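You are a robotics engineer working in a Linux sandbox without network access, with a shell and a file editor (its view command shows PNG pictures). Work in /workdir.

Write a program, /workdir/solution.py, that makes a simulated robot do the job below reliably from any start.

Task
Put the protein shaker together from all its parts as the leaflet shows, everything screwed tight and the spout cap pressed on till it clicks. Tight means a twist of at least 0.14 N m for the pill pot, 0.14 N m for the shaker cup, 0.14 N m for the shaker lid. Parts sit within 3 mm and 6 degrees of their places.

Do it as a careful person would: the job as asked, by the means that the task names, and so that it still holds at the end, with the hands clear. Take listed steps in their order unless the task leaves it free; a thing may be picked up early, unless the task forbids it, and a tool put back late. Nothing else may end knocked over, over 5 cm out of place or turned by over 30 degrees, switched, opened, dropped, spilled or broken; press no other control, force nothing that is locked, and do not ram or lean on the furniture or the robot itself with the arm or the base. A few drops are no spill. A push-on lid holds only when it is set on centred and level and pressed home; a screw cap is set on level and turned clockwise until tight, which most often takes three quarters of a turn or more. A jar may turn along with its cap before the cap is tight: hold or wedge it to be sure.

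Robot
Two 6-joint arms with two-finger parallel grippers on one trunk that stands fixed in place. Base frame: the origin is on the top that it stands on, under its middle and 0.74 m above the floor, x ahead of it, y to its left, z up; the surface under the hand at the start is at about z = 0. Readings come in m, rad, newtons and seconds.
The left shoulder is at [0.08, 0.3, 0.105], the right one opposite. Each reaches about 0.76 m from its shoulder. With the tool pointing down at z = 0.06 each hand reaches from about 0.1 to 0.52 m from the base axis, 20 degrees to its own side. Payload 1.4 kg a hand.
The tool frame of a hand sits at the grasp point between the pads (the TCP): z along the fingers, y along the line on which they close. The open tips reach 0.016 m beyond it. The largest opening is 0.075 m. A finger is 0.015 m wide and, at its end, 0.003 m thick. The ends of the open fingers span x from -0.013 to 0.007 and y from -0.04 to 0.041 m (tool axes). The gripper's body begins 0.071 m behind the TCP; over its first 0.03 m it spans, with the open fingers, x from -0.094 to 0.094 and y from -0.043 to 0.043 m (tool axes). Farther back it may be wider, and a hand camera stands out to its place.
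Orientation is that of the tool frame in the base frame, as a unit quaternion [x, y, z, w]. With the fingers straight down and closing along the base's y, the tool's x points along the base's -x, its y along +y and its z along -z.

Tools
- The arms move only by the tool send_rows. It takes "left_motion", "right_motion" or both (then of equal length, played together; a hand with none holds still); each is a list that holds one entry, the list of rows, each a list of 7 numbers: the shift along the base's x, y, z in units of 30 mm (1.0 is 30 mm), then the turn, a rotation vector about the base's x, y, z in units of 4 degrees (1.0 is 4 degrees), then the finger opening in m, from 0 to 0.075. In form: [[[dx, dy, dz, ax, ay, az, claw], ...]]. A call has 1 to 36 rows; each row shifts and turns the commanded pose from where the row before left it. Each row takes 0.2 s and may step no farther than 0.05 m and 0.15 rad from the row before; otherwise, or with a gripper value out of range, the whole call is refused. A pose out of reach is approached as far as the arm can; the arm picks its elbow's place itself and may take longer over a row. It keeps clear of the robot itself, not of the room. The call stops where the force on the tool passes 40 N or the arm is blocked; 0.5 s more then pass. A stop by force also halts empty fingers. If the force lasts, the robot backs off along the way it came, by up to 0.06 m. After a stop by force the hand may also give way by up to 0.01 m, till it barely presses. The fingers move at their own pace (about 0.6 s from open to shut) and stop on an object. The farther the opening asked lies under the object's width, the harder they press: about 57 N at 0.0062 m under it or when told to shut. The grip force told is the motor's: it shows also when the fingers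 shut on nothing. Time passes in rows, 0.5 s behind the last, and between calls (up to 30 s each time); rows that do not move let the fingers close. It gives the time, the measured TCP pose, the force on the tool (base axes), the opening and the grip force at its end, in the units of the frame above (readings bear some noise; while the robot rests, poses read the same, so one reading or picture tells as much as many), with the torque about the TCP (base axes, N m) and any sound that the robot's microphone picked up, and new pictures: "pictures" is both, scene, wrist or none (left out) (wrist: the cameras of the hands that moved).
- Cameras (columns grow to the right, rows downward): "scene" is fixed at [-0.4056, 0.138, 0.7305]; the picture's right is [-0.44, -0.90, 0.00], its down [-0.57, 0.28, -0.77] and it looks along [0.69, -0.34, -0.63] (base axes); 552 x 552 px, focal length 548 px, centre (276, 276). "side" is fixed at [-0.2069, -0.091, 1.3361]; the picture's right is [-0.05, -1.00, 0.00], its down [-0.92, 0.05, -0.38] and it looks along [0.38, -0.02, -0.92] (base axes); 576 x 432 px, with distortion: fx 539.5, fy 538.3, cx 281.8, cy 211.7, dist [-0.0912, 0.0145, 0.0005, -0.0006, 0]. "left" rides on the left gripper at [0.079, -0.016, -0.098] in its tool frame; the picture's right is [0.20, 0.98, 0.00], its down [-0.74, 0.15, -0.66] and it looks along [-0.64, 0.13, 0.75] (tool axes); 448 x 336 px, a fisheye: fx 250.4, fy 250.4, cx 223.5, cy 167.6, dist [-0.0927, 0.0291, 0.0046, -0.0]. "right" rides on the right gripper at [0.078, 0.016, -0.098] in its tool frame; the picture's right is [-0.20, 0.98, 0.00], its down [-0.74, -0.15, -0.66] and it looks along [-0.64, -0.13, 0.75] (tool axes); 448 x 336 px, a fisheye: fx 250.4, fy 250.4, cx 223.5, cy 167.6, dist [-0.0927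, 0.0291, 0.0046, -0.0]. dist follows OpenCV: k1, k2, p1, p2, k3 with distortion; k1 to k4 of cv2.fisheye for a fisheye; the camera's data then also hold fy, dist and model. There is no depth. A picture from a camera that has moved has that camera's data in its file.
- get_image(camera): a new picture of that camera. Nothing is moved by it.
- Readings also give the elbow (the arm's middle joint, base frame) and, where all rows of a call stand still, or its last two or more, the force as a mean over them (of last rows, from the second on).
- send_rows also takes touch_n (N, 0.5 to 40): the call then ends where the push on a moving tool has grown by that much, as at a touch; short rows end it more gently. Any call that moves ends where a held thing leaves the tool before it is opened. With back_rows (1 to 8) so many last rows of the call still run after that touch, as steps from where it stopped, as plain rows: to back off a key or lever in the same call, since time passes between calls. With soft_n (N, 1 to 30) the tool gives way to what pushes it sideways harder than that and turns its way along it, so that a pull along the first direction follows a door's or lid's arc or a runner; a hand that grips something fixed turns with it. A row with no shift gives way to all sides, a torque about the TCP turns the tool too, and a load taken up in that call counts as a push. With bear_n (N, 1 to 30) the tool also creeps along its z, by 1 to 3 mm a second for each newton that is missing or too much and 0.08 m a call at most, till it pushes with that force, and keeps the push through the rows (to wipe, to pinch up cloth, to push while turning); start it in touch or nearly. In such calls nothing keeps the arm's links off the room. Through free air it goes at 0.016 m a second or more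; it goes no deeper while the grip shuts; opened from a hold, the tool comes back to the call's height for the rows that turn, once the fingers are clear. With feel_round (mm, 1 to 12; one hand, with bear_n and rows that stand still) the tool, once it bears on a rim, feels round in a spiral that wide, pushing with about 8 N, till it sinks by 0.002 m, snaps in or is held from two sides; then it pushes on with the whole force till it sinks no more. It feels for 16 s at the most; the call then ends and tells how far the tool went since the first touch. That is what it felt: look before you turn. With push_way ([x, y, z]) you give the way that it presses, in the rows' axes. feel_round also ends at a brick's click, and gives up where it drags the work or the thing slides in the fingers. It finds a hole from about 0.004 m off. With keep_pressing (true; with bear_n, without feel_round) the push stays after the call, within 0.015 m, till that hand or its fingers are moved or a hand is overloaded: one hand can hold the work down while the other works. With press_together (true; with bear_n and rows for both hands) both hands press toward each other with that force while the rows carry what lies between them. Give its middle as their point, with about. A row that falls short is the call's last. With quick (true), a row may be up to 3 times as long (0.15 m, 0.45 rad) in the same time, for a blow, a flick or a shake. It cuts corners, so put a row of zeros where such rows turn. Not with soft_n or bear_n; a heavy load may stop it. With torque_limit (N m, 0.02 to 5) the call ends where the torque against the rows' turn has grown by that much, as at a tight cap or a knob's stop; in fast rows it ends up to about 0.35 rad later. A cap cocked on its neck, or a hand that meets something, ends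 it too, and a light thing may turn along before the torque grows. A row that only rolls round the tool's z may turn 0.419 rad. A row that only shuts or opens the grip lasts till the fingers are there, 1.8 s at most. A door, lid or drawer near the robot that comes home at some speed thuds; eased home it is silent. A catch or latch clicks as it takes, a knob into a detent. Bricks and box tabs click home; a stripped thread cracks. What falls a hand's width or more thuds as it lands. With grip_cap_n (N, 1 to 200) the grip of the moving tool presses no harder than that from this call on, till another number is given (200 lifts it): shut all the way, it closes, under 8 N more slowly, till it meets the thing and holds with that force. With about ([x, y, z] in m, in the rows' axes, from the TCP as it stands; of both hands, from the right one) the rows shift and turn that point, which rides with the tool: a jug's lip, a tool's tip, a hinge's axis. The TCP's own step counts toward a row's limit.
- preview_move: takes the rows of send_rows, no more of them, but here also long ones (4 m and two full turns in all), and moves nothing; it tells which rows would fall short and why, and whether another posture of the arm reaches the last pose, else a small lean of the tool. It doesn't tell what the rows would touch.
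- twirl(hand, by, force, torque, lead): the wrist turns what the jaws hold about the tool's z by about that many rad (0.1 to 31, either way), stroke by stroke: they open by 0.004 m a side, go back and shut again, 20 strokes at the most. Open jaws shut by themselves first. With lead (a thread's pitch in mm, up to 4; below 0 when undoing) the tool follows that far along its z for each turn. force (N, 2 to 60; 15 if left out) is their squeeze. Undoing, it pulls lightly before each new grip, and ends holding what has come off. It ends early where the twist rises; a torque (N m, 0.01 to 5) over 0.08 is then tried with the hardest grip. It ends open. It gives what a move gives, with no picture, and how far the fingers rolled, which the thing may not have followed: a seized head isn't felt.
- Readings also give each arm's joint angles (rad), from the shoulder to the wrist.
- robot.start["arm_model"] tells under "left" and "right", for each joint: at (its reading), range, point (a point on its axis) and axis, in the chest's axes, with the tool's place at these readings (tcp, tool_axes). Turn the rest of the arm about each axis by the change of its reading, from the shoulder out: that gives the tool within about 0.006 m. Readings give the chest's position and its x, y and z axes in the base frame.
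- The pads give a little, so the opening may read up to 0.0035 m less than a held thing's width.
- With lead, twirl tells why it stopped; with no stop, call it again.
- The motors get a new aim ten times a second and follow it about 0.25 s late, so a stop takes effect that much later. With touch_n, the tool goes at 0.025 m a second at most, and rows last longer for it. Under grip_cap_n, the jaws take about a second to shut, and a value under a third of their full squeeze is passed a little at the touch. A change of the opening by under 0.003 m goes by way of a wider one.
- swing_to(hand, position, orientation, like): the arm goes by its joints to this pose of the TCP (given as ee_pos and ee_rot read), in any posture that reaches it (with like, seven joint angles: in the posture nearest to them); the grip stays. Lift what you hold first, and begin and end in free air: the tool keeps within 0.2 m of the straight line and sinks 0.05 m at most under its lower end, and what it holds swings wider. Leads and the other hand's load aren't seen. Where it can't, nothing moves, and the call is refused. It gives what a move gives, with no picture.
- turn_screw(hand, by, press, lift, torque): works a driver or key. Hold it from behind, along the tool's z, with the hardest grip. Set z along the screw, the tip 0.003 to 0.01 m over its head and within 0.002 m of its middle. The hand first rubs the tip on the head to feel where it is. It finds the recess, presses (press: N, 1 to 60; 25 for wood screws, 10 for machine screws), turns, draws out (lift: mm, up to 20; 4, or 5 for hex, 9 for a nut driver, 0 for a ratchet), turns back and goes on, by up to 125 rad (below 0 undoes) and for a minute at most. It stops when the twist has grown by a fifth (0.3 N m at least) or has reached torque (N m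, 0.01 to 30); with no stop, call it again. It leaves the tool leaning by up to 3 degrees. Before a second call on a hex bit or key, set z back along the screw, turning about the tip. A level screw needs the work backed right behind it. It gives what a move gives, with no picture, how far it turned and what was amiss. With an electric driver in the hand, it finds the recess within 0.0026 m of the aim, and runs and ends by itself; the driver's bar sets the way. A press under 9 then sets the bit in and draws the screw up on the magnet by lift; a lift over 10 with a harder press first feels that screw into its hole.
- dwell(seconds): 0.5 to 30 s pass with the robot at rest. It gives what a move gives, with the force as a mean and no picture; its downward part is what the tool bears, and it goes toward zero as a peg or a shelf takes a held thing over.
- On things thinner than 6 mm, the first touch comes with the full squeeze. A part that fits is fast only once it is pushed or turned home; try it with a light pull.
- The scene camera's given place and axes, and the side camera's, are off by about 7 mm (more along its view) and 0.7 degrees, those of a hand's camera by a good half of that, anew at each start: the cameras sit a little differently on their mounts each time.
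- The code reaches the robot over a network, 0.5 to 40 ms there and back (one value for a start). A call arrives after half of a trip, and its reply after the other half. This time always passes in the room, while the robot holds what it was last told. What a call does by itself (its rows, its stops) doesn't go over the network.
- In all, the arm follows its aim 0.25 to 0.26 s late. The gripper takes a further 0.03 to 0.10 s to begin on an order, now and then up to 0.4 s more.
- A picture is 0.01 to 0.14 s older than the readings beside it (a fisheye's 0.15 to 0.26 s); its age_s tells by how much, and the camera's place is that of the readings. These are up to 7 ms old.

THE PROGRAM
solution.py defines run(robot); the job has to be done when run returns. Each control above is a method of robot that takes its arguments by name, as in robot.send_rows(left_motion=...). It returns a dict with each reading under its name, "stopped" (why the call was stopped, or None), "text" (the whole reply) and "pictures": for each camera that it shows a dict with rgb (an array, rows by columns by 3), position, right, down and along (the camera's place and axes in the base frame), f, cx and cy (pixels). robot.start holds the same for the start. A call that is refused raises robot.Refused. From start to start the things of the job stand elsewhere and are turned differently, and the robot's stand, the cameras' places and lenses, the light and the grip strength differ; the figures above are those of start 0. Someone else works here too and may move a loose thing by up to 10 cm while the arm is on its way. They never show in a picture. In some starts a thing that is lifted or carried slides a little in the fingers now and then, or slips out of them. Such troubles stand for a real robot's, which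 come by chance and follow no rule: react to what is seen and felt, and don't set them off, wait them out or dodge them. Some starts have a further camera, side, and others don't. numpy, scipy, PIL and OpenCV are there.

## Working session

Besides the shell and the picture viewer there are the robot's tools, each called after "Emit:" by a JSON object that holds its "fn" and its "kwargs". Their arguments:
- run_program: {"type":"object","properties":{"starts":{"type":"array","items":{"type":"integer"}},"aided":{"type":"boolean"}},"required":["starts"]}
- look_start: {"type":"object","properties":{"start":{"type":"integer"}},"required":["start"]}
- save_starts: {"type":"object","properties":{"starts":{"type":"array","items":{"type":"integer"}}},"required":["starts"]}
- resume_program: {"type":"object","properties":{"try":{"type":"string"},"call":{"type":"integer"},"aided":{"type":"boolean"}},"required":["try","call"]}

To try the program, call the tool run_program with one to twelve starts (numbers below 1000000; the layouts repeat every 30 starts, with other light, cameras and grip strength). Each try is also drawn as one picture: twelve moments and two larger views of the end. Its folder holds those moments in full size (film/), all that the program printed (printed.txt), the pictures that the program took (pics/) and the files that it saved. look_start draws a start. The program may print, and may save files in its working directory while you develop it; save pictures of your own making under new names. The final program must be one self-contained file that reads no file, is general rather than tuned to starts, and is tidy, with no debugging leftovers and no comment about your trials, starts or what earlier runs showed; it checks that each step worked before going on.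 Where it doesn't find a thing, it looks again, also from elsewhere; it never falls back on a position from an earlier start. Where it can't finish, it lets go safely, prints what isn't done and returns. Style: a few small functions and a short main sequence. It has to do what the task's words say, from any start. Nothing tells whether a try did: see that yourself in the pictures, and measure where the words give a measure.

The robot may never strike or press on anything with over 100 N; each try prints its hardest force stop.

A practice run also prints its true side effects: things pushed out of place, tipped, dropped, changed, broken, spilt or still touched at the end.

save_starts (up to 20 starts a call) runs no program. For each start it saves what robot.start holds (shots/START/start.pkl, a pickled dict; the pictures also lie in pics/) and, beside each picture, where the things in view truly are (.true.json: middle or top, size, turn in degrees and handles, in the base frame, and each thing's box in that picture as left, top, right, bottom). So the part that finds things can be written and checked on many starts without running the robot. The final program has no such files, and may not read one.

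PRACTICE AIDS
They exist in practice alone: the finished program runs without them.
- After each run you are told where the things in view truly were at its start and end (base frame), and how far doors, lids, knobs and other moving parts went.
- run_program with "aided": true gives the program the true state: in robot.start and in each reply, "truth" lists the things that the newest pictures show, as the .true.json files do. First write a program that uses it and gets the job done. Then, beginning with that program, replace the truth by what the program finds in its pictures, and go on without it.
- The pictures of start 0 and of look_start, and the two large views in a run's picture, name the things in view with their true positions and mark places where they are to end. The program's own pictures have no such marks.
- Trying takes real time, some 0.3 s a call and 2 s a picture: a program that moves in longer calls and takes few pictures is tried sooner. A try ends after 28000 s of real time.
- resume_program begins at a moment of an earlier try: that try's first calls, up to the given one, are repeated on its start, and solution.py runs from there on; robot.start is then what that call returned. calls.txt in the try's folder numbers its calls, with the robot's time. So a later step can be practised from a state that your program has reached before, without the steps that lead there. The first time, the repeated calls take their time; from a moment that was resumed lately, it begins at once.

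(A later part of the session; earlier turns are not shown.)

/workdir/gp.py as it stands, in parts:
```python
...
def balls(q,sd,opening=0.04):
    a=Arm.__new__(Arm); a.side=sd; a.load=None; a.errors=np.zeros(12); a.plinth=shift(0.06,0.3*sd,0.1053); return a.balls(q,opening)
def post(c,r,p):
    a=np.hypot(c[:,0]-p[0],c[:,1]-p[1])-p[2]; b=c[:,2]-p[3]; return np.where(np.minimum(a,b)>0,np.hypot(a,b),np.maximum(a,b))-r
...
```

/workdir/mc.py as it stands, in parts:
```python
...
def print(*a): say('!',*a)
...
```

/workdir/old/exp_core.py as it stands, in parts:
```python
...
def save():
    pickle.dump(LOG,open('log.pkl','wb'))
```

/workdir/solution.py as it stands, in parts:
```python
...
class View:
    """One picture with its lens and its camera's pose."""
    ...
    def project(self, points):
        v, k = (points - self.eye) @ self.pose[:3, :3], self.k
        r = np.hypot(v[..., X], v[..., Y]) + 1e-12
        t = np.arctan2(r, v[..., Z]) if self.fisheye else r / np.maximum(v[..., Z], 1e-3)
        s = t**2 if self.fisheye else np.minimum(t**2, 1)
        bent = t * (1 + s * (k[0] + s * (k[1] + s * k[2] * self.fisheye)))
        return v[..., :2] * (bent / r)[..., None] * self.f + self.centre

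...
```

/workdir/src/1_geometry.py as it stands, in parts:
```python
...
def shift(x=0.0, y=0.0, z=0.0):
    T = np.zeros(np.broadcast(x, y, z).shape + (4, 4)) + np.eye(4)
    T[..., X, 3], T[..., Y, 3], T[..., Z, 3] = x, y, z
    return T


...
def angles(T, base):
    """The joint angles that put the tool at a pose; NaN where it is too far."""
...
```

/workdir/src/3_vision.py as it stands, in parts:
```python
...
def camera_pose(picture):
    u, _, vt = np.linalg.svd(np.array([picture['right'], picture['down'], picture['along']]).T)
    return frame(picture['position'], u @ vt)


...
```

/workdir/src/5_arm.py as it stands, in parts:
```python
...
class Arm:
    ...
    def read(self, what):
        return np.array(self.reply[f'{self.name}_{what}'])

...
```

```bash
cd /workdir; cat src/5_arm.py; cat src/2_parts.py; python3 gp.py
```

```text
# ---------------------------------------------------------------- the arms

STIFFNESS = np.array([400, 480, 320, 13, 13, 13])

# An arm's errors, as expected and their spread: six joints, the sag of the wrist, the base's place and its lean.
ERRORS = np.r_[np.array([0, 0.5, 0.3, 0, 0, 0, 0.8]) * DEG, 0, 0, 0, 0, -0.9 * DEG]
ERROR_SPREAD = np.r_[np.array([0.5, 0.7, 0.7, 2, 2, 4, 0.3]) * DEG, 0.009, 0.006, 0.003, 0.4 * DEG, 0.4 * DEG]


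class Arm:
    """One arm. Its poses are true ones: the errors of its joints' readings, as far as known, are allowed for."""

    def __init__(self, robot, name, errors):
        self.robot, self.name, self.errors, self.side = robot, name, errors, 1 if name == 'left' else -1
        self.plinth, self.reply, self.opening = shift(0.06, 0.3 * self.side, 0.1053), robot.start, OPEN
        self.aim, self.target, self.rest, self.load, self.held = self.reading, self.pose, self.q, None, None
        self.shunned, self.rays, self.snapped, self.span = [], [], False, 0.0
        self.mount, _ = find_mount(robot.start['pictures'][name], self.reading, self.read('width'))

    def read(self, what):
        return np.array(self.reply[f'{self.name}_{what}'])

    @property
    def joints(self):
        """The angles as read."""
        a = np.delete(self.read('joint angles'), 2) - [0, 0, 0, 0, np.pi / 2, 0]
        return a * [-self.side, 1, 1, 1, -self.side, -self.side]

    @property
    def reading(self):
        return chain(self.joints, self.plinth)[-1]

    @property
    def base(self):
        return self.plinth @ nudge(np.r_[self.errors[7:], 0], np.zeros(3))

    @property
    def q(self):
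        return self.joints + self.error(self.joints)

    @property
    def pose(self):
        return chain(self.q, self.base)[-1]

    def error(self, q):
        """True less read angles."""
        return self.errors[:6] + self.errors[6] * sag(q)

    def solve(self, poses):
        """The true angles for poses of the tool; NaN where they are out of reach."""
        q = angles(poses, self.base)
        read = q - self.error(q)
        return np.where(np.all((read > LOWEST + 0.04) & (read < HIGHEST - 0.04), -1, keepdims=True), q, np.nan)

    def jacobian(self, q, point):
        """How a point that rides with the tool shifts, and how it turns, with each joint."""
        joints = [(T[:3, axis], T[:3, 3]) for T, axis in zip(chain(q, self.base), AXES)]
        return np.array([np.r_[np.cross(axis, point - origin), axis] for axis, origin in joints]).T

    def balls(self, q, opening, skip=()):
        """Centres and radii of balls that cover the arm and what it carries."""
        fingers = [(FINGER_BALLS + [0, opening / 2, 0, 0]) * [1, side, 1, 1] for side in (-1, 1)]
        hand = [HAND_BALLS * [1, -self.side, 1, 1]] + fingers
        if self.load and self.load not in skip:
            cover = cover_of(self.load)
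            hand.append(np.c_[apply(self.held, cover[:, :3]), cover[:, 3]])
        frames, links = chain(q, self.base), {**LINK_BALLS, 6: np.vstack(hand)}
        return (np.concatenate([apply(frames[k], b[:, :3]) for k, b in links.items()], -2),
                np.concatenate([b[:, 3] for b in links.values()]))

    def send(self, aims, rest=1, **options):
        """Plays read poses as rows, and then rests. Raises Trouble if the arm is stopped or falls short, and shuns that place."""
        steps = [difference(A, B) / ([0.03] * 3 + [4 * DEG] * 3) for A, B in zip([self.aim, *aims], aims)]
        rows = [[*map(float, step), float(self.opening)] for step in steps + [np.zeros(6)] * rest]
        self.aim = aims[-1] if len(aims) else self.aim
        for first in range(0, len(rows), 36):
            try:
                self.reply = self.robot.send_rows(**{f'{self.name}_motion': [rows[first:first + 36]]}, **options)
            except self.robot.Refused as refusal:
                self.reply = {**self.robot.dwell(seconds=0.5), 'stopped': str(refusal)}
            text, stop = self.reply['text'], self.reply['stopped'] or ''
            self.snapped |= 'snap' in text or 'click' in text
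            if stop or 'out of reach' in text:
                self.aim, self.target = self.reading, self.pose
                self.shunned += [self.q] * ('torque' not in stop and 'held thing' not in stop)
                raise Trouble(stop or f'the {self.name} arm cannot reach')
        if len(aims) and 'leant on' in self.reply['text']:
            self.shunned.append(self.q)
            raise Trouble('an arm has met something')
        if self.load and self.read('width') < self.span - 0.003:
            self.span = self.read('width')
            raise Trouble(f'the {self.load.name} has slipped')

    def follow(self, path, pace=1.0, push=0.0, **options):
        """Goes through closely spaced true angles. With push, the tool bears down with that many newtons."""
        if np.isnan(path).any():
            raise Trouble(f'the {self.name} arm cannot reach')
        poses = chain(path, self.base)[-1]
        self.target = poses[-1]
        bearing = np.array([-push * self.jacobian(q, T[:3, 3])[Z] / STIFFNESS for q, T in zip(path, poses)])
        path = np.vstack([angles(self.aim, self.plinth), (path - self.error(path) + bearing)[1:]])
        poses = chain(path, self.plinth)[-1]
        steps = np.array([difference(A, B) for A, B in zip(poses, poses[1:])])
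        effort = np.maximum(norm(steps[:, :3], axis=1) / 0.035, norm(steps[:, 3:], axis=1) / 0.125) / pace
        done = np.r_[0, np.cumsum(effort + 1e-9)]
        marks = np.linspace(0, done[-1], int(done[-1]) + 2)[1:]
        path = np.stack([np.interp(marks, done, joint) for joint in path.T], 1)
        self.send(chain(path, self.plinth)[-1], **options)

    def glide(self, pose, **options):
        """Goes to a pose on a straight line."""
        start = self.target
        twist = difference(start, pose)
        poses = np.array([nudge(s * twist, start[:3, 3]) @ start for s in np.linspace(0, 1, 12)])
        self.follow(angles(poses, self.base), **options)

    def trim(self, axes):
        """Makes up along some axes for what the readings say the load, or else the tool, is still off its target."""
        for _ in range(5):
            miss = ((self.target - self.pose) @ (np.eye(4) if self.load is None else self.held))[:3, 3] * axes
            if norm(miss * [1, 1, 0.4]) < 0.0004:
                break
            if norm(miss) > 0.012:
                self.shunned.append(self.q)
                raise Trouble(f'the {self.name} hand has met something')
            self.aim = shift(*-0.8 * miss) @ self.aim
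            self.glide(self.target, rest=0)

    def home_in(self, pose, axes=(1, 1, 1), pace=0.3):
        self.glide(pose, pace=pace)
        self.trim(axes)

    def grip(self, opening, force=200, **options):
        self.opening = min(opening, OPEN)
        self.send([], grip_cap_n=force, **options)

    def view(self, fresh=True):
        """A picture from the hand's camera, with the hand itself masked out."""
        if fresh:
            self.send([], pictures='wrist')
        view = View(self.reply['pictures'][self.name], self.mount)
        view.arm, view.read = self, self.joints
        self.place(view)
        self.blot(view)
        return view

    def blot(self, view):
        """Masks out those parts of the hand that are nearer to a camera than the fingertips are."""
        finger = np.vstack([FINGER, [(0.008, 0.022, -0.07), (-0.045, 0, -0.07)]]) + [0, self.read('width') / 2, 0]
        for body in (finger, finger * [1, -1, 1], grid([-0.09, 0.008], np.linspace(-0.06, 0.06, 5), [-0.068, -0.1])):
            body = apply(self.pose, body)
            if norm(body.mean(0) - view.eye) < norm(self.pose[:3, 3] - view.eye) + 0.01:
                cv2.fillConvexPoly(view.free, cv2.convexHull(np.round(view.project(body)).astype(np.int32)), 0)
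        view.free = cv2.erode(view.free, np.ones((3, 3)))

    def place(self, view):
        """Sets the camera's pose of one of this arm's pictures by what is known now, and gives its true angles."""
        q = view.read + self.error(view.read)
        view.pose = chain(q, self.base)[-1] @ self.mount
        return q


def sag(q):
    """How the joints of the wrist give way to the weight of the hand."""
    pitch, swing, shares = q[..., 1:4].sum(-1), q[..., 4], np.zeros_like(q)
    shares[..., 3], shares[..., 4] = np.sin(pitch) * np.cos(swing), 0.55 * np.cos(pitch) * np.sin(swing)
    return shares


def cover_of(part):
    """Balls (x, y, z, radius) that cover a part."""
    heights = np.linspace(0.01, max(part.height - 0.015, 0.01), int(part.height / 0.025) + 1)
    return np.array([(0, 0, z, part.radius) for z in heights]
                    + [(x, 0, z1 / 2, r1) for _, r1, _, z1, x in part.shape.tubes if x])


# ---------------------------------------------------------------- the parts, in the leaflet's order

ROUND = np.arange(-180, 180, 15) * DEG


class Grip:
    """Where the ends of the pads go on a part, in mm (aside is to the hand's left), and the headings that the hand may have."""

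    def __init__(self, z, width, x=0, sides=ROUND, aside=0):
        self.z, self.width, self.x, self.sides, self.aside = z * MM, width * MM, x * MM, sides, aside * MM
        self.gape = min(self.width + 0.018, OPEN)

    def poses(self, tilt, sides=None):
        """Poses of the tool in the part's frame. The hand's camera is under the fingers if the tilt is above 0."""
        sides = self.sides if sides is None else sides
        return shift(self.x, 0, self.z) @ turn(Z, sides) @ turn(Y, np.pi - tilt) @ shift(-0.002, self.aside, -0.012)


class Part:
    """A part standing upright. Sizes are given in mm and angles in degrees.

    seat: height of its foot in the finished shaker. grip, tilts: how it is held to be put there.
    waist, spares: other grips, just for moving it. falls: how far it may lie tipped over.
    coloured: the height from which it has its colour. From its leans it falls back on its foot."""

    def __init__(self, name, colour, shape, seat, grip, tilts, waist=None, falls=(), coloured=0, spares=()):
        self.name, self.colour, self.shape, self.seat, self.coloured = name, colour, shape, seat * MM, coloured * MM
        self.grip, self.tilts, self.waist, self.spares = grip, np.array(tilts) * DEG, waist or grip, spares
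        self.corners, _ = shape.lines(np.array([0, 0, 1.0]), 0.004)
        self.radius = max([shape.tubes[0, 1]] + [high[X] for _, _, high in shape.boxes])
        self.reach, self.height = norm(self.corners[:, :2], axis=1).max(), self.corners[:, Z].max()
        self.round = not shape.boxes and not shape.tubes[:, 4].any()
        self.middle = np.array([0, 0, (self.coloured + self.height) / 2])
        self.leans = np.array([0, 0.5, 1]) * max(np.arctan2(2 * self.radius, self.height) - 15 * DEG, 0)
        self.rests = [self.resting(turn(Y, angle * DEG)) for angle in (0, *falls)]

    def resting(self, attitude):
        """The pose in which the part touches the table with its middle over the origin."""
        x, y, _ = apply(attitude, self.middle)
        return shift(-x, -y, -apply(attitude, self.corners)[:, Z].min()) @ attitude


POWDER_POT = Part('powder pot', 'black', solid([(23.1, 28.8, 0, 39.6), (23.1, 24.3, 39.6, 49), (0, 23.1, 0, 3.3)]),
                  0, Grip(22, 58), (0, 15, 30), falls=(90, 180))
SCOOP = Part('scoop', 'blue', solid([(15.7, 17.9, 0, 20.5), (0, 15.7, 0, 1.5)], [(0, 15.3, 17.3, 5.9, 20.5, 42.3)]),
             4, Grip(42, 12, 12.1, np.array([np.pi])), (0, -12, 8), Grip(11, 36), (90, -90, -148))
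PILL_POT = Part('pill pot', 'orange',
                solid([(25.2, 29, 0, 9.5), (0, 29, 9.5, 12.3), (22.9, 29, 12.3, 28.1), (22.9, 24.4, 28.1, 37.7)]),
                40, Grip(18, 58), (0, 15, 30), Grip(14, 58), (90, 180))
DIVIDER = Part('divider', 'white', solid([(0, 6, 0, 24.2)], [(a, 6, 21.8, 1.2, 0, 13.3) for a in (0, 120, 240)]),
               53, Grip(20.5, 12), (0, 15), falls=(-90, -113))
CUP = Part('cup', 'teal', solid([(23.2, 28.8, 0, 144.5), (23.2, 24.6, 144.5, 162.3), (20.3, 23.2, 151, 154.2)]),
           68.5, Grip(117, 58), (20, 30, 40, 50, 63, 76), falls=(90,))
LOOP = Part('carry loop', 'red', solid([(25.8, 29.6, 0, 7.4), (10.6, 14.6, 0, 7.4, 41.4)]),
            213.4, Grip(8.3, 58, sides=ROUND[np.abs(np.sin(ROUND)) < 0.6]), (30, 38, 45), Grip(7, 29, 41.4, ROUND[9:16]),
            spares=[Grip(7, 5.5, 0, ROUND[side * np.sin(ROUND) > -0.6], side * 27.7) for side in (-1, 1)])
GRID = Part('mixing grid', 'yellow', solid([(19.1, 22.2, 0, 4.6), (0, 5.7, 0, 19.5)]),
            223.2, Grip(14.3, 11.5), (30, 38, 45), Grip(4, 44), (138, 180))
LID = Part('lid', 'black', solid([(25.2, 28.9, 0, 10), (8.8, 28.9, 10, 14), (8.8, 10.5, 14, 31.8)]),
           222, Grip(24, 22), (34, 40, 47), Grip(8, 58), (90, 136, 180))
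CAP = Part('spout cap', 'orange', solid([(11.3, 14.9, 0, 16.5), (0, 14.9, 16.5, 19.5)]),
           238.5, Grip(13.3, 30), (34, 40, 47), Grip(10, 30), (90, 180))
PARTS = [POWDER_POT, SCOOP, PILL_POT, DIVIDER, CUP, LOOP, GRID, LID, CAP]


def stack(parts, gap=0.0):
    """The first parts put together, the last a gap over its seat, as one round part that is held by its top vessel."""
    feet = {part: part.seat + gap * (part is parts[-1]) for part in parts if part is not SCOOP}
    tubes = np.vstack([part.shape.tubes + [0, 0, z, z, 0] for part, z in feet.items()])
    top = [part for part in parts if part in (POWDER_POT, PILL_POT, CUP)][-1]
    return Part('shaker', top.colour, Shape(tubes[tubes[:, 4] == 0]), 0, Grip((top.seat + top.grip.z) / MM, 58),
                top.tilts / DEG, falls=(90, 180), coloured=top.seat / MM)
1054 156_right 0 q [1.41, -0.18, 2.34, 1.31, 0.21, -0.5] base 22 (34 at [52. 75. 63.]) arm 6 (38) wrist 150 trunk 12 (12)
1054 156_right -0.045 q [1.41, -0.09, 2.46, 1.1, 0.21, -0.5] base 2 (21 at [ 66.  46. 153.]) arm 6 (21) wrist 150 trunk 12 (12)
1054 184_right 0 q [1.27, -0.35, 2.36, 1.28, 0.12, -0.64] base 21 (40 at [ 38.  87. 126.]) arm 5 (38) wrist 130 trunk 49 (12)
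1054 184_right -0.045 q [1.27, -0.29, 2.51, 1.07, 0.12, -0.64] base 4 (21 at [ 79.  24. 147.]) arm 7 (21) wrist 130 trunk 49 (12)
1054 212_right 0 q [1.36, -0.26, 2.36, 1.29, 0.18, -0.57] base 22 (38 at [ 40.  87. 101.]) arm 5 (38) wrist 139 trunk 27 (12)
1054 212_right -0.045 q [1.36, -0.19, 2.49, 1.08, 0.18, -0.57] base 3 (21 at [ 74.  35. 150.]) arm 7 (21) wrist 139 trunk 27 (12)
1054 118_right 0 q [1.31, -0.45, 2.28, 1.31, -0.02, -0.71] base 31 (40 at [ 26. 101. 150.]) arm 19 (38) wrist 121 trunk 43 (12)
1054 118_right -0.045 q [1.31, -0.43, 2.44, 1.12, -0.02, -0.71] base 7 (21 at [ 79.  32. 154.]) arm 13 (40) wrist 121 trunk 43 (12)
1069 339_right 0 q [1.18, -0.63, 2.56, 0.82, -0.69, -0.99] base 31 (22 at [83. 74. 89.]) arm 17 (22) wrist 107 trunk 19 (33)
1069 339_right -0.045 q [1.18, -0.58, 2.72, 0.6, -0.69, -0.99] base 31 (22 at [83. 74. 44.]) arm 28 (23) wrist 107 trunk 19 (33)
1069 361_right 0 q [2.3, -0.42, 2.54, 1.02, 0.52, -1.7] base 40 (15 at [-71.  97. 103.]) arm 22 (15) wrist 118 trunk 12 (29)
1069 361_right -0.045 q [2.3, -0.32, 2.67, 0.78, 0.52, -1.7] base 40 (15 at [-71.  97.  58.]) arm 32 (15) wrist 118 trunk 12 (29)
1069 391_right 0 q [1.1, -0.3, 2.32, 1.23, -0.34, -1.87] base 66 (15 at [  9. 144. 164.]) arm 54 (39) wrist 145 trunk 42 (33)
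1069 391_right -0.045 q [1.1, -0.23, 2.46, 1.02, -0.34, -1.87] base 65 (15 at [  9. 144. 119.]) arm 49 (15) wrist 145 trunk 42 (33)
1055 0 shaker 29 (11) ring 4 (11) [ 188. -141.  225.] [ 200. -185.  267.]
1055 -0.02 shaker 29 (11) ring 5 (11) [ 188. -141.  205.] [ 200. -185.  247.]
1055 -0.045 shaker 29 (11) ring 15 (11) [ 188. -141.  180.] [ 200. -185.  222.]
--- logged stops
037_start18 #534 short by 0.017 q [0.79, -0.53, 2.44, 1.2, -0.08, -0.81] base 10 (21 at [ 83. -22. 161.]) arm 0 (40) wrist 104 trunk 116 (15)
037_start18 #550 short by 0.028 q [0.88, -0.59, 2.4, 1.28, -0.1, -1.04] base 10 (40 at [ 59.  60. 132.]) arm -3 (38) wrist 93 trunk 107 (15)
037_start18 #566 short by 0.006 q [0.41, -0.69, 2.43, 1.31, -0.25, -1.46] base 10 (40 at [ 80.  25. 131.]) arm -3 (40) wrist 74 trunk 154 (15)
037_start18 #583 short by 0.012 q [0.49, -0.67, 2.45, 1.35, -0.32, -1.66] base 5 (40 at [ 72.  32. 122.]) arm -11 (40) wrist 72 trunk 145 (14)
037_start18 #599 short by 0.011 q [0.75, -0.61, 2.42, 1.25, -0.02, -0.91] base 12 (40 at [ 69.  51. 130.]) arm -2 (40) wrist 91 trunk 127 (15)
037_start18 #615 short by 0.018 q [0.78, -0.56, 2.42, 1.24, -0.13, -1.06] base 15 (40 at [ 67.  60. 123.]) arm -0 (40) wrist 99 trunk 115 (15)
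038_start58 #124 short by 0.008 q [1.3, -0.31, 2.3, 1.2, -0.04, 0.63] base 49 (31 at [ 31. 119. 126.]) arm 33 (31) wrist 147 trunk 39 (12)
038_start58 #140 short by 0.008 q [1.19, -0.45, 2.38, 1.26, -0.04, 1.29] base 33 (31 at [  4. 107. 128.]) arm 20 (31) wrist 115 trunk 41 (22)
038_start59 #452 short by 0.014 q [2.3, -0.29, 2.6, 1.07, 1.02, -1.18] base 45 (15 at [-42. 118.  84.]) arm 31 (15) wrist 112 trunk 31 (31)
```

```bash
cd /workdir; sed -n 60,179p src/1_geometry.py; cat mc.py | head -150
```

```text
    return np.r_[B[:3, 3] - A[:3, 3], Rotation.from_matrix(B[:3, :3] @ A[:3, :3].T).as_rotvec()]


def apply(T, points):
    return points @ np.swapaxes(T[..., :3, :3], -1, -2) + (T[..., None, :3, 3] if T.ndim > 2 else T[:3, 3])


def heading(T):
    """Where the x axis of a pose points, seen from above."""
    return np.arctan2(-T[..., X, Y], T[..., Y, Y])


def grid(*axes):
    return np.stack(np.meshgrid(*axes, indexing='ij'), -1).reshape(-1, len(axes))


class Shape:
    """A solid of upright tubes (r in, r out, z0, z1, x) and boxes (pose, low corner, high corner)."""

    def __init__(self, tubes=(), boxes=()):
        self.tubes, self.boxes = np.reshape(tubes, (-1, 5)), list(boxes)
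        rims = [(side, radii[side], round(z, 9), x) for *radii, z0, z1, x in self.tubes
                for side in (0, 1) for z in (z0, z1)]
        self.rims = [rim[1:] for rim in rims if rim[1] and rims.count(rim) == 1]

    def hides(self, points, eye, gap):
        """Whether the solid, shrunk by the gap, lies between each point and the eye."""
        d = np.where(np.abs(eye - points) < 1e-9, 1e-9, eye - points)
        hit = np.zeros(len(points), bool)
        for r0, r1, z0, z1, x in self.tubes:
            ends = (np.array([[z0 + gap], [z1 - gap]]) - points[:, Z]) / d[:, Z]
            t0, t1 = np.maximum(ends.min(0), 0), np.minimum(ends.max(0), 1)
            a = points[:, :2] - [x, 0]
            nearest = np.clip(-(a * d[:, :2]).sum(1) / (d[:, :2]**2).sum(1), t0, t1)
            first, last, least = (norm(a + t[:, None] * d[:, :2], axis=1) for t in (t0, t1, nearest))
            hit |= (t0 < t1) & (least < r1 - gap) & (np.maximum(first, last) > r0 + gap * (r0 > 0))
        for T, low, high in self.boxes:
            ends = (np.array([[low + gap], [high - gap]]) - apply(inv(T), points)) / (d @ T[:3, :3] + 1e-12)
            hit |= np.maximum(ends.min(0).max(1), 0) < np.minimum(ends.max(0).min(1), 1)
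        return hit

    def lines(self, eye, step):
        """Points and tangents along all rims, corners and outlines, as seen from the eye."""
        found = []
        for r, z, x in self.rims:
            a = np.linspace(0, 2 * np.pi, int(2 * np.pi * r / step) + 4, endpoint=False)
            found.append((np.c_[x + r * np.cos(a), r * np.sin(a), z + 0 * a], np.c_[-np.sin(a), np.cos(a), 0 * a]))
        for _, r1, z0, z1, x in self.tubes:
            far = np.hypot(eye[X] - x, eye[Y])
            for side in (-1, 1) if far > r1 else ():
                a = np.arctan2(eye[Y], eye[X] - x) + side * np.arccos(r1 / far)
                found.append(line(*(np.array([x + r1 * np.cos(a), r1 * np.sin(a), z]) for z in (z0, z1)), step))
        for T, low, high in self.boxes:
            for axis, u, v in np.ndindex(3, 2, 2):
                ends = [np.where(np.roll([end, u, v], axis), high, low) for end in (0, 1)]
                found.append(line(*apply(T, np.array(ends)), step))
        return map(np.vstack, zip(*found))


def line(a, b, step):
    """Points and tangents along a straight edge."""
    n = int(norm(b - a) / step) + 1
    return a + np.outer((np.arange(n) + 0.5) / n, b - a), np.tile((b - a) / norm(b - a), (n, 1))


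def solid(tubes, fins=()):
    """A shape from sizes in mm: tubes (r in, r out, z0, z1[, x]) and fins (degrees, r0, r1, half width, z0, z1)."""
    return Shape([np.array((tube + (0,))[:5]) * MM for tube in tubes],
                 [(turn(Z, a * DEG), np.array([r0, -w, z0]) * MM, np.array([r1, w, z1]) * MM)
                  for a, r0, r1, w, z0, z1 in fins])


# ---------------------------------------------------------------- kinematics

AXES = (Z, Y, Y, Y, X, Z)
LINKS = shift(np.array([0.02, 0, -0.06, 0, 0, 0.044]), 0, np.array([0, 0.264, 0.245, 0.0738, 0, 0.1668]))
LOWEST = np.array([-2.5, -1.0, 0.3, -1.536, -1.536, -2.059])
HIGHEST = np.array([2.5, 2.059, 3.054, 1.536, 1.536, 2.059])
LEVERS = np.array([1, 1, 1, 0.6, 0.6, 0.5])
OPEN = 0.075

# The outline of a finger in the tool frame, y counted from its inner face.
FINGER = np.array([(7.3, 21.2, -44.9), (7.4, 7.4, -12), (7.2, 5.9, -3.2), (7.2, 2.8, 14.7), (7.3, 0.4, 17.3),
                   (-6.1, -0.3, 13.4), (-44.9, 1.9, -30)]) * MM

# Balls (x, y, z, radius) that cover a finger, the rest of the right hand, and the links by their joints' frames.
FINGER_BALLS = np.array([(1, 2, 9, 7), (-4, 3, -5, 11), (0, 5, -17, 9), (-22, 4, -24, 13), (-3, 10, -31, 12),
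                         (-42, 7, -42, 13), (-2, 14, -52, 12), (-64, 10, -52, 13), (-86, 15, -52, 9)]) * MM
HAND_BALLS = np.array([(x, y, z, r) for x, z, r in ((-85, -80, 18), (-5, -83, 14)) for y in (-30, 0, 30)]
                      + [(-44, 0, -105, 36), (-44, 0, -140, 34), (83, 17, -103, 17), (94, 19, -116, 18),
                         (45, 10, -122, 18), (5, 0, -125, 24)]) * MM
LINK_BALLS = {1: np.array([(0, 0, 0, 52)] + [(0, 0, z, 42) for z in (80, 140, 200, 264)]) * MM,
              2: np.array([(-45, 0, 0, 55)] + [(-60, 0, z, 36) for z in (50, 98, 147, 196, 245)]) * MM,
              3: np.array([(0, 0, 74, 36), (-62, 0, 74, 41)]) * MM}
WRIST, BODY = 11, len(HAND_BALLS) + sum(map(len, LINK_BALLS.values()))


def chain(q, base):
    """The frames of the six joints and, last, of the tool."""
    frames, T = [], base
    for k, axis in enumerate(AXES):
        frames.append(T @ turn(axis, q[..., k]))
        T = frames[-1] @ LINKS[k]
    return frames + [T]


def angles(T, base):
    """The joint angles that put the tool at a pose; NaN where it is too far."""
    wrist = inv(base) @ T @ inv(LINKS[5])
    yaw = np.arctan2(wrist[..., Y, 3], wrist[..., X, 3])
    M = inv(LINKS[0]) @ turn(Z, -yaw) @ wrist
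    pitch = (np.arctan2(M[..., X, Z], M[..., Z, Z]) + 1) % (2 * np.pi) - 1
    r, z = M[..., X, 3] - LINKS[3, Z, 3] * np.sin(pitch), M[..., Z, 3] - LINKS[3, Z, 3] * np.cos(pitch)
    upper, fore, crank = LINKS[1, Z, 3], norm(LINKS[2, :3, 3]), np.arctan2(-LINKS[2, X, 3], LINKS[2, Z, 3])
    cos = (r**2 + z**2 - upper**2 - fore**2) / (2 * upper * fore)
    bend = np.arccos(np.where(np.abs(cos) < 1, cos, np.nan))
    lift = np.arctan2(r, z) - np.arctan2(fore * np.sin(bend), upper + fore * cos)
    return np.stack([yaw, lift, bend + crank, pitch - lift - bend - crank,
                     -np.arcsin(M[..., Y, Z]), np.arctan2(M[..., Y, X], M[..., Y, Y])], -1)

# Monte-Carlo dry run from real survey states: python3 mc.py STATE:SEED ... (seed 0 = as surveyed; FAULT=p injects troubles)
import sys, time, os, pickle
from tools import *
REPLAY=True; FAULT=float(os.environ.get('FAULT',0)); V=os.environ.get('V')
exec(compile(open('solution.py').read(),'solution.py','exec'))
_p=builtins.print; OUT=[]
def say(*a): OUT.append(' '.join(map(str,a)))
class Fake:
    Refused=ValueError
    def __init__(s,r): s.r={**r,'text':'','stopped':None}; s.start=s.r; s.n=0
    def send_rows(s,**kw):
        r=dict(s.r); r['text']=''; s.n+=1
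        for h in ('left','right'):
            sd=1 if h=='left' else -1; base=shift(0.06,0.3*sd,0.1053)
            for row in kw.get(h+'_motion',[[]])[0]:
                assert np.linalg.norm(row[:3])*.03<.05 and np.linalg.norm(row[3:6])*np.radians(4)<.15,row
                if row[6]>0: r[h+'_width']=row[6]
                T=s.T[h]; T=frame(T[:3,3]+np.array(row[:3])*.03,Rotation.from_rotvec(np.radians(4)*np.array(row[3:6])).as_matrix()@T[:3,:3])
                q=angles(T,base)
                if not ((q>LOWEST)&(q<HIGHEST)).all(): r['text']='out of reach'; say('OUT OF REACH',h,np.round(q,2).tolist()); break
                s.T[h]=T; r[h+'_joint angles']=[-sd*q[0],q[1],0,q[2],q[3],-sd*q[4]+np.pi/2,-sd*q[5]]
        s.r=r; return r
    def get_image(s,camera): return {'pictures':{camera:None}}
key=lambda p:p.name
def make(s,robot):
    global B; B=s
    s.robot,s.state,s.doubt=robot,ST['state'].copy(),ST['doubt'].copy(); s.arms=[]
    for k,n in enumerate(('left','right')):
        global find_mount; find_mount=lambda *a:(ST['mounts'][k],1); robot.start['pictures']={n:None}
        s.arms.append(Arm(robot,n,s.state[12*k:12*k+12])); s.arms[-1].rest=ST['rests'][k]
    robot.robot.T={a.name:a.reading for a in s.arms}
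    s.shaker,s.done,s.turned=stack(PARTS[:1]),1,0.0; s.standing,s.traces,s.lifted,s.fixed,s.at_shaker={}, {}, None, [], False
    S=s.surroundings=Surroundings.__new__(Surroundings); un=lambda a:np.unpackbits(a)[:MAP[...,0].size].reshape(MAP.shape[:2])
    S.leaflet,S.bare,S.table=ST['leaflet'],un(ST['bare']),un(ST['table'])>0; S.mark_bare(False)
    parts=[s.shaker]+PARTS[1:]; W.clear()
    for p in parts: W[key(p)]=shift(*s.state[s.slot(p)])@ST['standing'][p.name]
    if SEED:
        s.state[:24]=np.tile(ERRORS,2)+rng.normal(size=24)*np.tile(ERROR_SPREAD,2)
        for _ in range(3000):
            P=np.array([W[key(p)][:3,3] for p in parts])[rng.permutation(8+1)]+rng.normal(size=(9,3))*[.012,.012,0]
            R=np.array([p.reach for p in parts]); D=cdist(P,P)+np.eye(9)-R-R[:,None]
            if D.min()>0.012 and (S.distance(P+[0,0,.02])>R+0.005).all() and (cdist(P[:,:2],[[.06,.3],[.06,-.3],[-.01,0]]).min(1)>R+0.055).all():
                for p,x in zip(parts,P): W[key(p)]=shift(*x)@turn(Z,rng.uniform(0,6.28))
                break
        else: say('(unshuffled)')
    for p in parts: s.note(p,W[key(p)],0.003)
Bench.__init__=make; W={}
def survey(b,_):
    for a in b.arms: park(b,a)
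STEPS[0]=(survey,None)
def measure(s,v,near=0,strict=0):
    return {p:rng.normal(size=3)*[3e-4,3e-4,0] for p in s.standing if norm((s.pose(p)-W[key(p)])[:2,3])<0.015 and abs(s.pose(p)[Z,Z]-W[key(p)][Z,Z])<0.3}
Bench.measure=measure; Bench.map_table=lambda s,v:None
class FV:
    def __init__(s,a): s.arm=a; s.eye=(a.pose@a.mount)[:3,3]
Arm.view=lambda s,fresh=True:FV(s); Arm.blot=Arm.place=lambda s,v:None
def identify(b,parts,views,before=None):
    for p in parts: b.note(p,W[key(p)],0.003)
def recognise(b,p): inspect(b,p,apply(b.pose(p),p.middle)); b.note(p,W[key(p)],0.003)
def look_on_shaker(b,p): inspect(b,b.shaker,seat_of(b,p)+[0,0,b.shaker.height-p.seat]); return False
def off_seat(bench,part,pose,seat,views):
    return pose[:3,3]-seat,np.eye(3)*(4e-6 if part is CUP and rng.random()<.5 else 1e-8)
_dip=dip
def dip(b,*a):
    s=_dip(b,*a); return None if rng.random()<3*FAULT else s
def sight_load(b,arm,trust=0):
    if trust: arm.held=arm.held@nudge(rng.normal(size=6)*[.001,0,.001,.01,.01,.02],np.zeros(3))
    elif rng.random()<FAULT/8: drop(b,arm)
def drop(b,arm):
    p=arm.load; x=(arm.pose@arm.held)[:3,3]*[1,1,0]; rest=p.rests[rng.integers(len(p.rests)) if p is not b.shaker else 0]
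    W[key(p)]=shift(*free_near(b,p,x))@turn(Z,rng.uniform(0,6.28))@rest; say('DROP',p.name,'%.0f'%np.degrees(np.arccos(rest[Z,Z])))
    arm.robot.robot.r[arm.name+'_width']=0.0; raise Trouble('the held thing left the tool')
def free_near(b,p,x):
    for k in range(200):
        y=x+rng.normal(size=3)*[.04,.04,0]*(1+k/50)
        if all(norm((W[key(o)][:2,3]-y[:2]))>o.reach+max(p.reach,p.height/2)+.005 for o in [b.shaker]+PARTS[b.done:] if o is not p) and b.surroundings.distance(y+[0,0,.02])>p.reach and cdist([y[:2]],[[.06,.3],[.06,-.3],[-.01,0]]).min()>p.reach+.055: break
    return y
_look=look_at
def look_at(b,arm,p):
    if rng.random()<FAULT and b.other(arm).opening: W[key(p)]=frame(free_near(b,p,W[key(p)][:3,3]),W[key(p)][:3,:3]); say('MOVED',p.name)
    return _look(b,arm,p)
def close_on(arm,part,grip,force=0,wider=0): arm.robot.robot.r[arm.name+'_width']=grip.width; arm.grip(0)
press_home=lambda arm,*a:setattr(arm,'snapped',True)
trace=note_look=lambda *a:None
def wind(bench,arm,part,twist):
    arm.follow(angles(shift(*seat_of(bench,part))@HOLDS[part][1].poses(twist.tilt,np.linspace(*twist.stroke,30)),arm.base)); bench.turned=9
_pick=pick
def pick(b,p,c): N[0]+=1; say(f'{p.name[:5]} {c.arm.name[0]}{c.tilt/DEG:.0f} {c.room*1e3:.0f}'); N[1]=min(N[1],c.room); return _pick(b,p,c)
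_sd=set_down
def set_down(b,a,place):
    p=a.load; say('TO',(place[:2,3]*1e3).round()); _sd(b,a,place); W[key(p)]=shift(*rng.normal(size=2)*.002)@b.pose(p)
    if place[Z,Z]<0.5: W[key(p)]=min((shift(*apply(place,p.middle)[:2])@turn(Z,a)@r for r in p.rests for a in ROUND),key=lambda T:norm(T[:3,Z]-place[:3,Z]))
    b.note(p,W[key(p)],0.003)
def note(*a):
    if a[0]=='twist': say(f'<{a[1][0]} {a[2]:.0f} t{a[3][1]:.0f} s{a[3][2]-a[3][3]:.0f}>'); N[1]=min(N[1],a[2]/1e3)
    elif a[0]=='ROUTE' or V and a[0] not in ('watch','relocate','=='): say(*a)
def print(*a): say('!',*a)
exec(open('dbg2.py').read())
for arg in sys.argv[1:]:
    name,SEED=arg.split(':'); SEED=int(SEED); ST=pickle.load(open(glob.glob(f'states/*start{name}.pkl')[-1],'rb')); rng=np.random.default_rng([SEED,int(name)])
    OUT.clear(); LOG.clear(); N=[0,1]; t=time.process_time(); F=Fake(ST['reply'])
    try: _run(Spy(F))
    except Exception: say('! CRASH',traceback.format_exc()[-500:])
    ok='put together' in OUT[-1]; odd=[o for o in OUT if o.startswith(('!','ROUTE','OUT','DROP','MOVED','(')) and 'put together' not in o]
    _p(arg,'ok' if ok else 'FAIL','picks',N[0],'room %.0f'%(N[1]*1e3),'cpu %.0f'%(time.process_time()-t),'; '.join(OUT if V else [o.replace('! Trouble: ','!').replace(' is not where it was','?').replace('the held thing left the tool','').replace('does not go on','stuck').replace('the ','')[:90] for o in odd][:22]),flush=True)
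```

```bash
cd /workdir; cat > pj.py <<'E'
import json,cv2,numpy as np,sys
from PIL import Image
from solution import *
def load(p):
    d=json.load(open(p+'.json')); d['rgb']=np.array(Image.open(p+'.png').convert('RGB')); return d
ims=[]
for p in sys.argv[1:]:
    d=load(p); v=View(d); im=cv2.resize(d['rgb'],None,fx=2,fy=2,interpolation=cv2.INTER_CUBIC)
    a=np.linspace(0,6.283,60)
    for x,y,r,h in [(0.06,0.3,0.062,0.15),(0.06,-0.3,0.062,0.15),(-0.01,0,0.07,0.3)]:
        for z in np.arange(0,h+1e-6,0.075):
            P=np.c_[x+r*np.cos(a),y+r*np.sin(a),z+0*a]
            for u in v.project(P): cv2.circle(im,tuple(int(k) for k in np.clip(u*2,-1e4,1e4)),1,(255,0,0),-1)
    ims.append(cv2.resize(im,None,fx=860/im.shape[0],fy=860/im.shape[0]))
Image.fromarray(np.hstack(ims)).save('/tmp/pj.png')
E
ls runs/042_start1069/pics | grep -E 'scene|side' | grep png | head; python3 pj.py runs/042_start1069/pics/000_scene $(ls runs/042_start1069/pics/*side.png 2>/dev/null| head -1 | sed 's/.png//'); grep -n . runs/042_start1069/printed.txt
```

```text
000_scene.png
000_side.png
012_scene.png
013_side.png
100_scene.png
101_side.png
345_scene.png
346_side.png
377_scene.png
378_side.png
1:Trouble: the scoop is not where it was.
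2:Trouble: stopped in row 4 (right hand): the force on the tool passed its limit at 51 N (the readings are from after the stop) (hand on the robot's body); the commanded pose is now the measured one.
3:Trouble: the divider has slipped.
4:Trouble: the right arm cannot reach.
5:Trouble: the right arm cannot reach.
6:Trouble: the right arm cannot reach.
7:The shaker is put together.
```

View /tmp/pj.png

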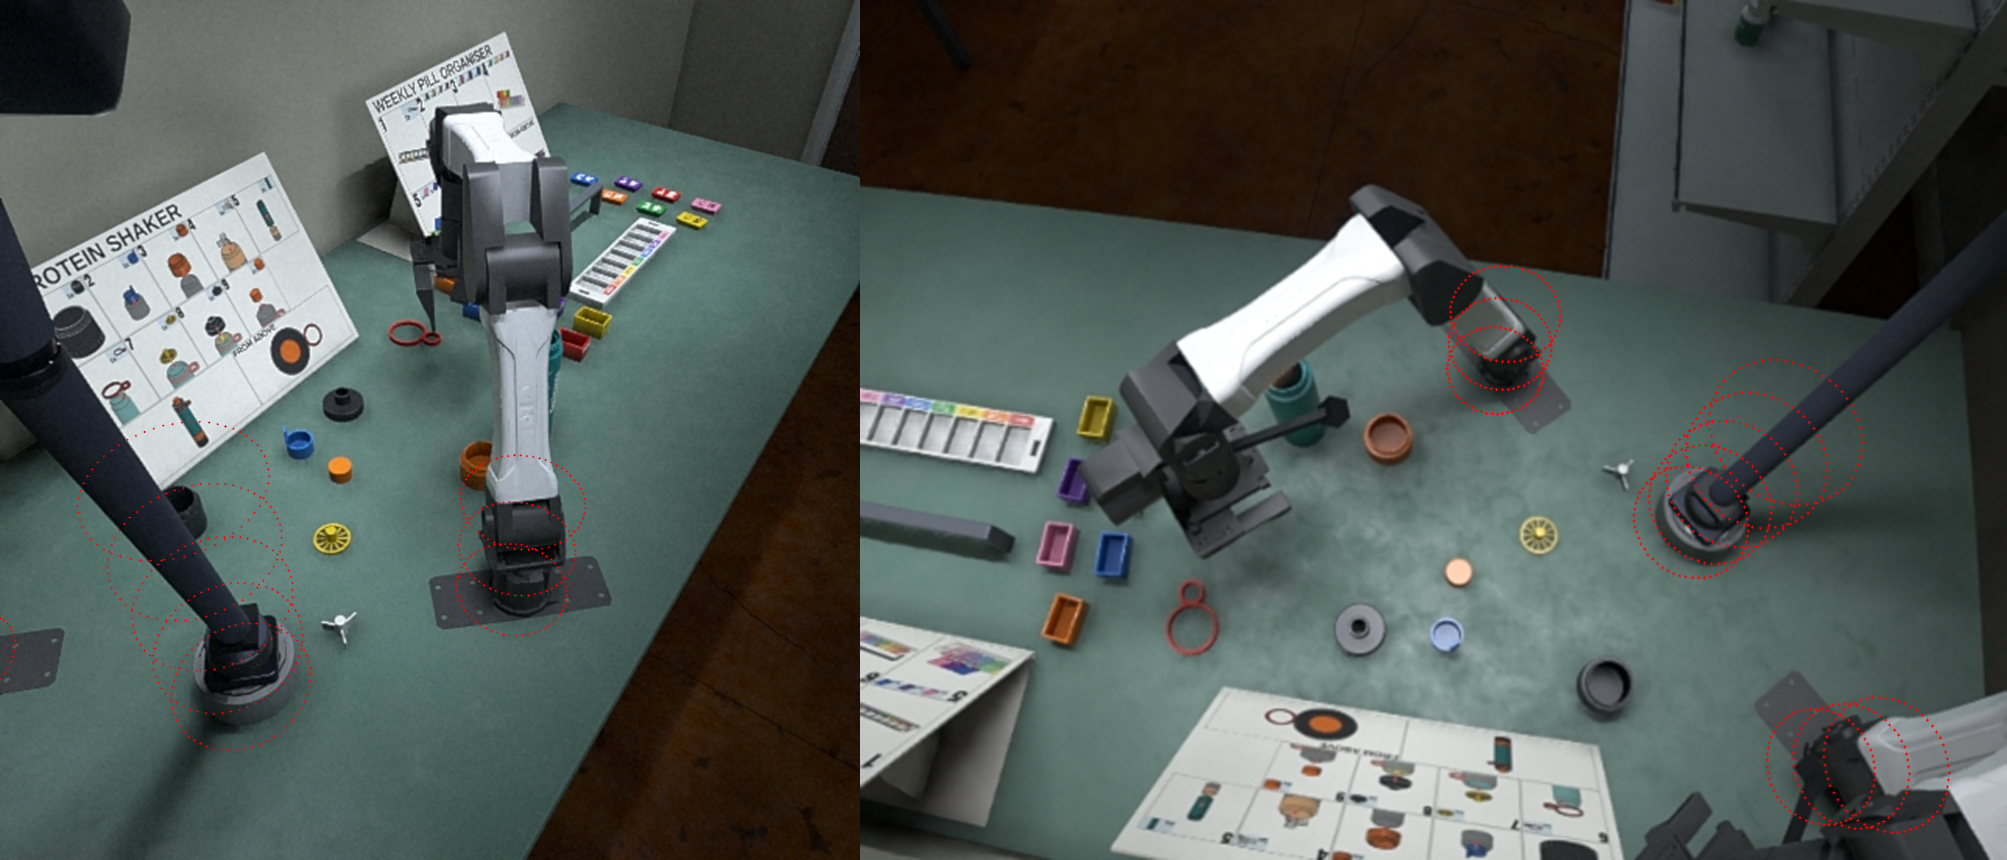

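```bash
cd /workdir; cat > gq.py <<'E'
src=open('gp.py').read().split("for run,f in")[0]; exec(src)
rows=[]
for f in sorted(glob.glob('runs/0[34]*/pics/*.json')):
    if f<'runs/036' or not f.endswith(('left.json','right.json')): continue
    sd=1 if 'left' in f.split('/')[-1] else -1
    M=camera_pose(dict(position=[0.0785,-0.016*sd,-0.098],right=[0.2*sd,0.98,0],down=[-0.74,0.15*sd,-0.66],along=[-0.64,0.13*sd,0.75]))
    T=camera_pose(json.load(open(f)))@inv(M)
    if norm(T[:2,3])>0.33 and norm(T[:2,3]-[0.06,0.3*sd])>0.22: continue
    q=angles(T,shift(0.06,0.3*sd,0.1053))
    if np.isnan(q).any(): continue
    c,r=balls(q,sd); g3=post(c,r,(-0.01,0,0.07,0.7)); k=g3.argmin()
    g1=post(c,r,(0.06,0.3*sd,0.062,0.15)); g1[:8]=1
    g2=(norm(c[:,None]-c[None,:3],axis=-1)-[0.06,0.04,0.04]).min(1)-r; g2[:8]=1
    rows.append((g3[k],k,c[k]*1e3,r[k],f[5:-5],q[2],g1.min(),g2.min(),T[:3,3]*1e3))
print(len(rows))
for x in sorted(rows,key=lambda x:x[0])[:36]: print('trunk %.0f ball %d at %s r %.0f %s q2 %.2f base %.0f arm %.0f tcp %s'%(x[0]*1e3,x[1],x[2],x[3]*1e3,x[4],x[5],x[6]*1e3,x[7]*1e3,x[8]))
print()
for x in sorted(rows,key=lambda x:-x[5])[:25]: print('trunk %.0f %s q2 %.2f base %.0f arm %.0f tcp %s'%(x[0]*1e3,x[4],x[5],x[6]*1e3,x[7]*1e3,x[8]))
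E
time python3 gq.py; grep -n -B3 -A3 "51 N" runs/042_start1069/calls.txt | cut -c1-260; grep -n -i "reach\|body" runs/042_start1069/calls.txt | cut -c1-300
```

```text
4933
trunk -3 ball 12 at [ 87. -46. 171.] r 41 042_start1054/pics/265_right q2 2.31 base 24 arm 10 tcp [ 131. -210.   72.]
trunk -1 ball 22 at [ 23.  81. 130.] r 18 039_start69/pics/194_right q2 1.70 base 211 arm 149 tcp [144.   8.  77.]
trunk 3 ball 42 at [ 35. -68. 190.] r 9 041_start1026/pics/590_right q2 2.39 base 99 arm 79 tcp [ 71. -47.  92.]
trunk 3 ball 42 at [ 33. -70. 190.] r 9 041_start1026/pics/583_right q2 2.41 base 91 arm 74 tcp [ 69. -50.  92.]
trunk 4 ball 23 at [ 58.  62. 163.] r 18 039_start69/pics/184_right q2 1.68 base 210 arm 151 tcp [142.  10.  78.]
trunk 5 ball 9 at [101.   5. 329.] r 36 039_start80/pics/258_left q2 1.72 base 238 arm 147 tcp [230. -17. 116.]
trunk 5 ball 31 at [ 76.  15. 328.] r 12 038_start59/pics/788_left q2 1.83 base 154 arm 138 tcp [118. -22. 301.]
trunk 6 ball 22 at [79. 29. 93.] r 18 037_start22/pics/215_left q2 2.18 base 180 arm 103 tcp [202. -56.  74.]
trunk 6 ball 22 at [79. 29. 93.] r 18 037_start22/pics/210_left q2 2.18 base 180 arm 103 tcp [202. -56.  74.]
trunk 6 ball 22 at [79. 29. 93.] r 18 037_start22/pics/228_left q2 2.18 base 180 arm 103 tcp [202. -56.  74.]
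trunk 6 ball 22 at [79. 29. 93.] r 18 037_start22/pics/233_left q2 2.18 base 180 arm 103 tcp [202. -56.  74.]
trunk 6 ball 22 at [79. 29. 93.] r 18 037_start22/pics/219_left q2 2.18 base 180 arm 103 tcp [202. -56.  74.]
trunk 6 ball 40 at [ 44. -70. 127.] r 12 038_start49/pics/336_right q2 2.21 base 90 arm 74 tcp [  48. -104.   76.]
trunk 6 ball 31 at [ 76. -19. 155.] r 12 040_start53/pics/070_left q2 1.65 base 143 arm 112 tcp [110. -27. 103.]
trunk 6 ball 8 at [102.  -2. 348.] r 36 038_start52/pics/371_left q2 1.39 base 277 arm 172 tcp [238. -60. 126.]
trunk 6 ball 33 at [ 74. -16. 192.] r 9 036_start6/pics/626_right q2 2.29 base 120 arm 90 tcp [ 71. -49.  91.]
trunk 7 ball 12 at [  51. -101.  266.] r 41 039_start81/pics/801_right q2 2.49 base 45 arm 33 tcp [  84. -117.   76.]
trunk 7 ball 22 at [85.  5. 98.] r 18 041_start1034/pics/229_left q2 2.04 base 172 arm 117 tcp [227.  49. 122.]
trunk 7 ball 12 at [  49. -102.  264.] r 41 039_start81/pics/811_right q2 2.50 base 43 arm 31 tcp [  84. -117.   74.]
trunk 8 ball 33 at [ 76. -14. 191.] r 9 036_start6/pics/633_right q2 2.28 base 124 arm 92 tcp [ 74. -47.  89.]
trunk 8 ball 21 at [ 36.  84. 150.] r 17 039_start69/pics/180_right q2 1.84 base 213 arm 136 tcp [113.  34.  54.]
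trunk 9 ball 21 at [ 74.  45. 201.] r 17 037_start23/pics/068_left q2 1.45 base 175 arm 116 tcp [113. -34. 101.]
trunk 9 ball 31 at [ 78. -24. 154.] r 12 040_start53/pics/075_left q2 1.64 base 147 arm 114 tcp [111. -31. 102.]
trunk 9 ball 8 at [102.  25. 341.] r 36 038_start56/pics/150_left q2 1.63 base 252 arm 155 tcp [ 195. -111.   76.]
trunk 9 ball 8 at [102.  25. 341.] r 36 038_start56/pics/171_left q2 1.63 base 252 arm 155 tcp [ 195. -111.   76.]
trunk 9 ball 8 at [102.  25. 341.] r 36 038_start56/pics/158_left q2 1.63 base 252 arm 155 tcp [ 195. -111.   76.]
trunk 9 ball 8 at [102.  25. 341.] r 36 038_start56/pics/181_left q2 1.63 base 252 arm 155 tcp [ 195. -111.   76.]
trunk 10 ball 12 at [ 70. -91. 243.] r 41 038_start58/pics/191_right q2 2.45 base 15 arm 16 tcp [  59. -163.   62.]
trunk 11 ball 7 at [104.  23. 354.] r 36 037_start22/pics/250_left q2 1.25 base 290 arm 181 tcp [ 257. -149.  127.]
trunk 11 ball 42 at [ 60. -56. 171.] r 9 037_start23/pics/129_right q2 2.09 base 157 arm 112 tcp [ 90. -28.  73.]
trunk 11 ball 9 at [107.   4. 300.] r 36 042_start1054/pics/206_left q2 1.83 base 228 arm 138 tcp [ 120. -151.   57.]
trunk 11 ball 40 at [ 50. -72. 128.] r 12 038_start49/pics/330_right q2 2.21 base 88 arm 72 tcp [  54. -106.   76.]
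trunk 11 ball 42 at [ 59. -59. 167.] r 9 037_start23/pics/139_right q2 2.10 base 157 arm 111 tcp [ 87. -29.  69.]
trunk 12 ball 21 at [ 23. -93. 167.] r 17 036_start14/pics/632_right q2 2.07 base 131 arm 115 tcp [103. -63.  64.]
trunk 12 ball 9 at [108.   8. 299.] r 36 042_start1054/pics/260_left q2 1.85 base 223 arm 136 tcp [ 121. -146.   55.]
trunk 12 ball 29 at [  9. -92.  98.] r 12 042_start1069/pics/361_right q2 2.54 base 40 arm 22 tcp [  44. -100.   74.]

trunk 133 041_start1031/pics/739_right q2 2.79 base 53 arm 31 tcp [255. -29. 109.]
trunk 17 038_start52/pics/794_left q2 2.79 base 57 arm 32 tcp [231.   0. 131.]
trunk 166 040_start40/pics/390_left q2 2.77 base 14 arm 16 tcp [215. 162.  54.]
trunk 166 040_start40/pics/383_left q2 2.77 base 14 arm 16 tcp [215. 162.  54.]
trunk 166 040_start40/pics/376_left q2 2.77 base 14 arm 16 tcp [215. 162.  55.]
trunk 167 040_start40/pics/368_left q2 2.77 base 14 arm 16 tcp [215. 162.  54.]
trunk 165 040_start40/pics/354_left q2 2.77 base 10 arm 12 tcp [211. 166.  53.]
trunk 165 040_start40/pics/342_left q2 2.77 base 10 arm 12 tcp [211. 166.  53.]
trunk 167 040_start40/pics/363_left q2 2.77 base 14 arm 16 tcp [215. 162.  55.]
trunk 165 040_start40/pics/334_left q2 2.77 base 10 arm 12 tcp [211. 166.  53.]
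trunk 165 040_start40/pics/327_left q2 2.77 base 10 arm 12 tcp [211. 166.  53.]
trunk 149 038_start49/pics/660_left q2 2.76 base 61 arm 35 tcp [253.  41. 103.]
trunk 118 037_start23/pics/101_left q2 2.76 base 59 arm 35 tcp [256. 150.  55.]
trunk 174 038_start52/pics/503_left q2 2.75 base 12 arm 12 tcp [216. 173.  56.]
trunk 114 038_start48/pics/397_left q2 2.75 base 30 arm 26 tcp [198.  94.  60.]
trunk 174 038_start52/pics/490_left q2 2.75 base 12 arm 12 tcp [216. 173.  56.]
trunk 174 038_start52/pics/494_left q2 2.75 base 12 arm 12 tcp [216. 173.  56.]
trunk 44 039_start80/pics/778_right q2 2.75 base 63 arm 36 tcp [233. -34. 121.]
trunk 174 038_start52/pics/486_left q2 2.75 base 12 arm 12 tcp [216. 173.  56.]
trunk 174 038_start52/pics/482_left q2 2.75 base 12 arm 12 tcp [216. 173.  56.]
trunk 41 038_start59/pics/278_left q2 2.74 base 67 arm 38 tcp [142. -10. 123.]
trunk 66 041_start1034/pics/388_left q2 2.73 base 65 arm 38 tcp [200.  98.  84.]
trunk 109 038_start46/pics/452_right q2 2.73 base 49 arm 35 tcp [ 241. -184.   69.]
trunk 58 040_start77/pics/197_left q2 2.72 base 70 arm 39 tcp [216.  15. 108.]
trunk 89 039_start80/pics/426_right q2 2.72 base 72 arm 40 tcp [215. -58.  70.]
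real	0m7.152s
user	0m2.453s
sys	0m0.240s
```

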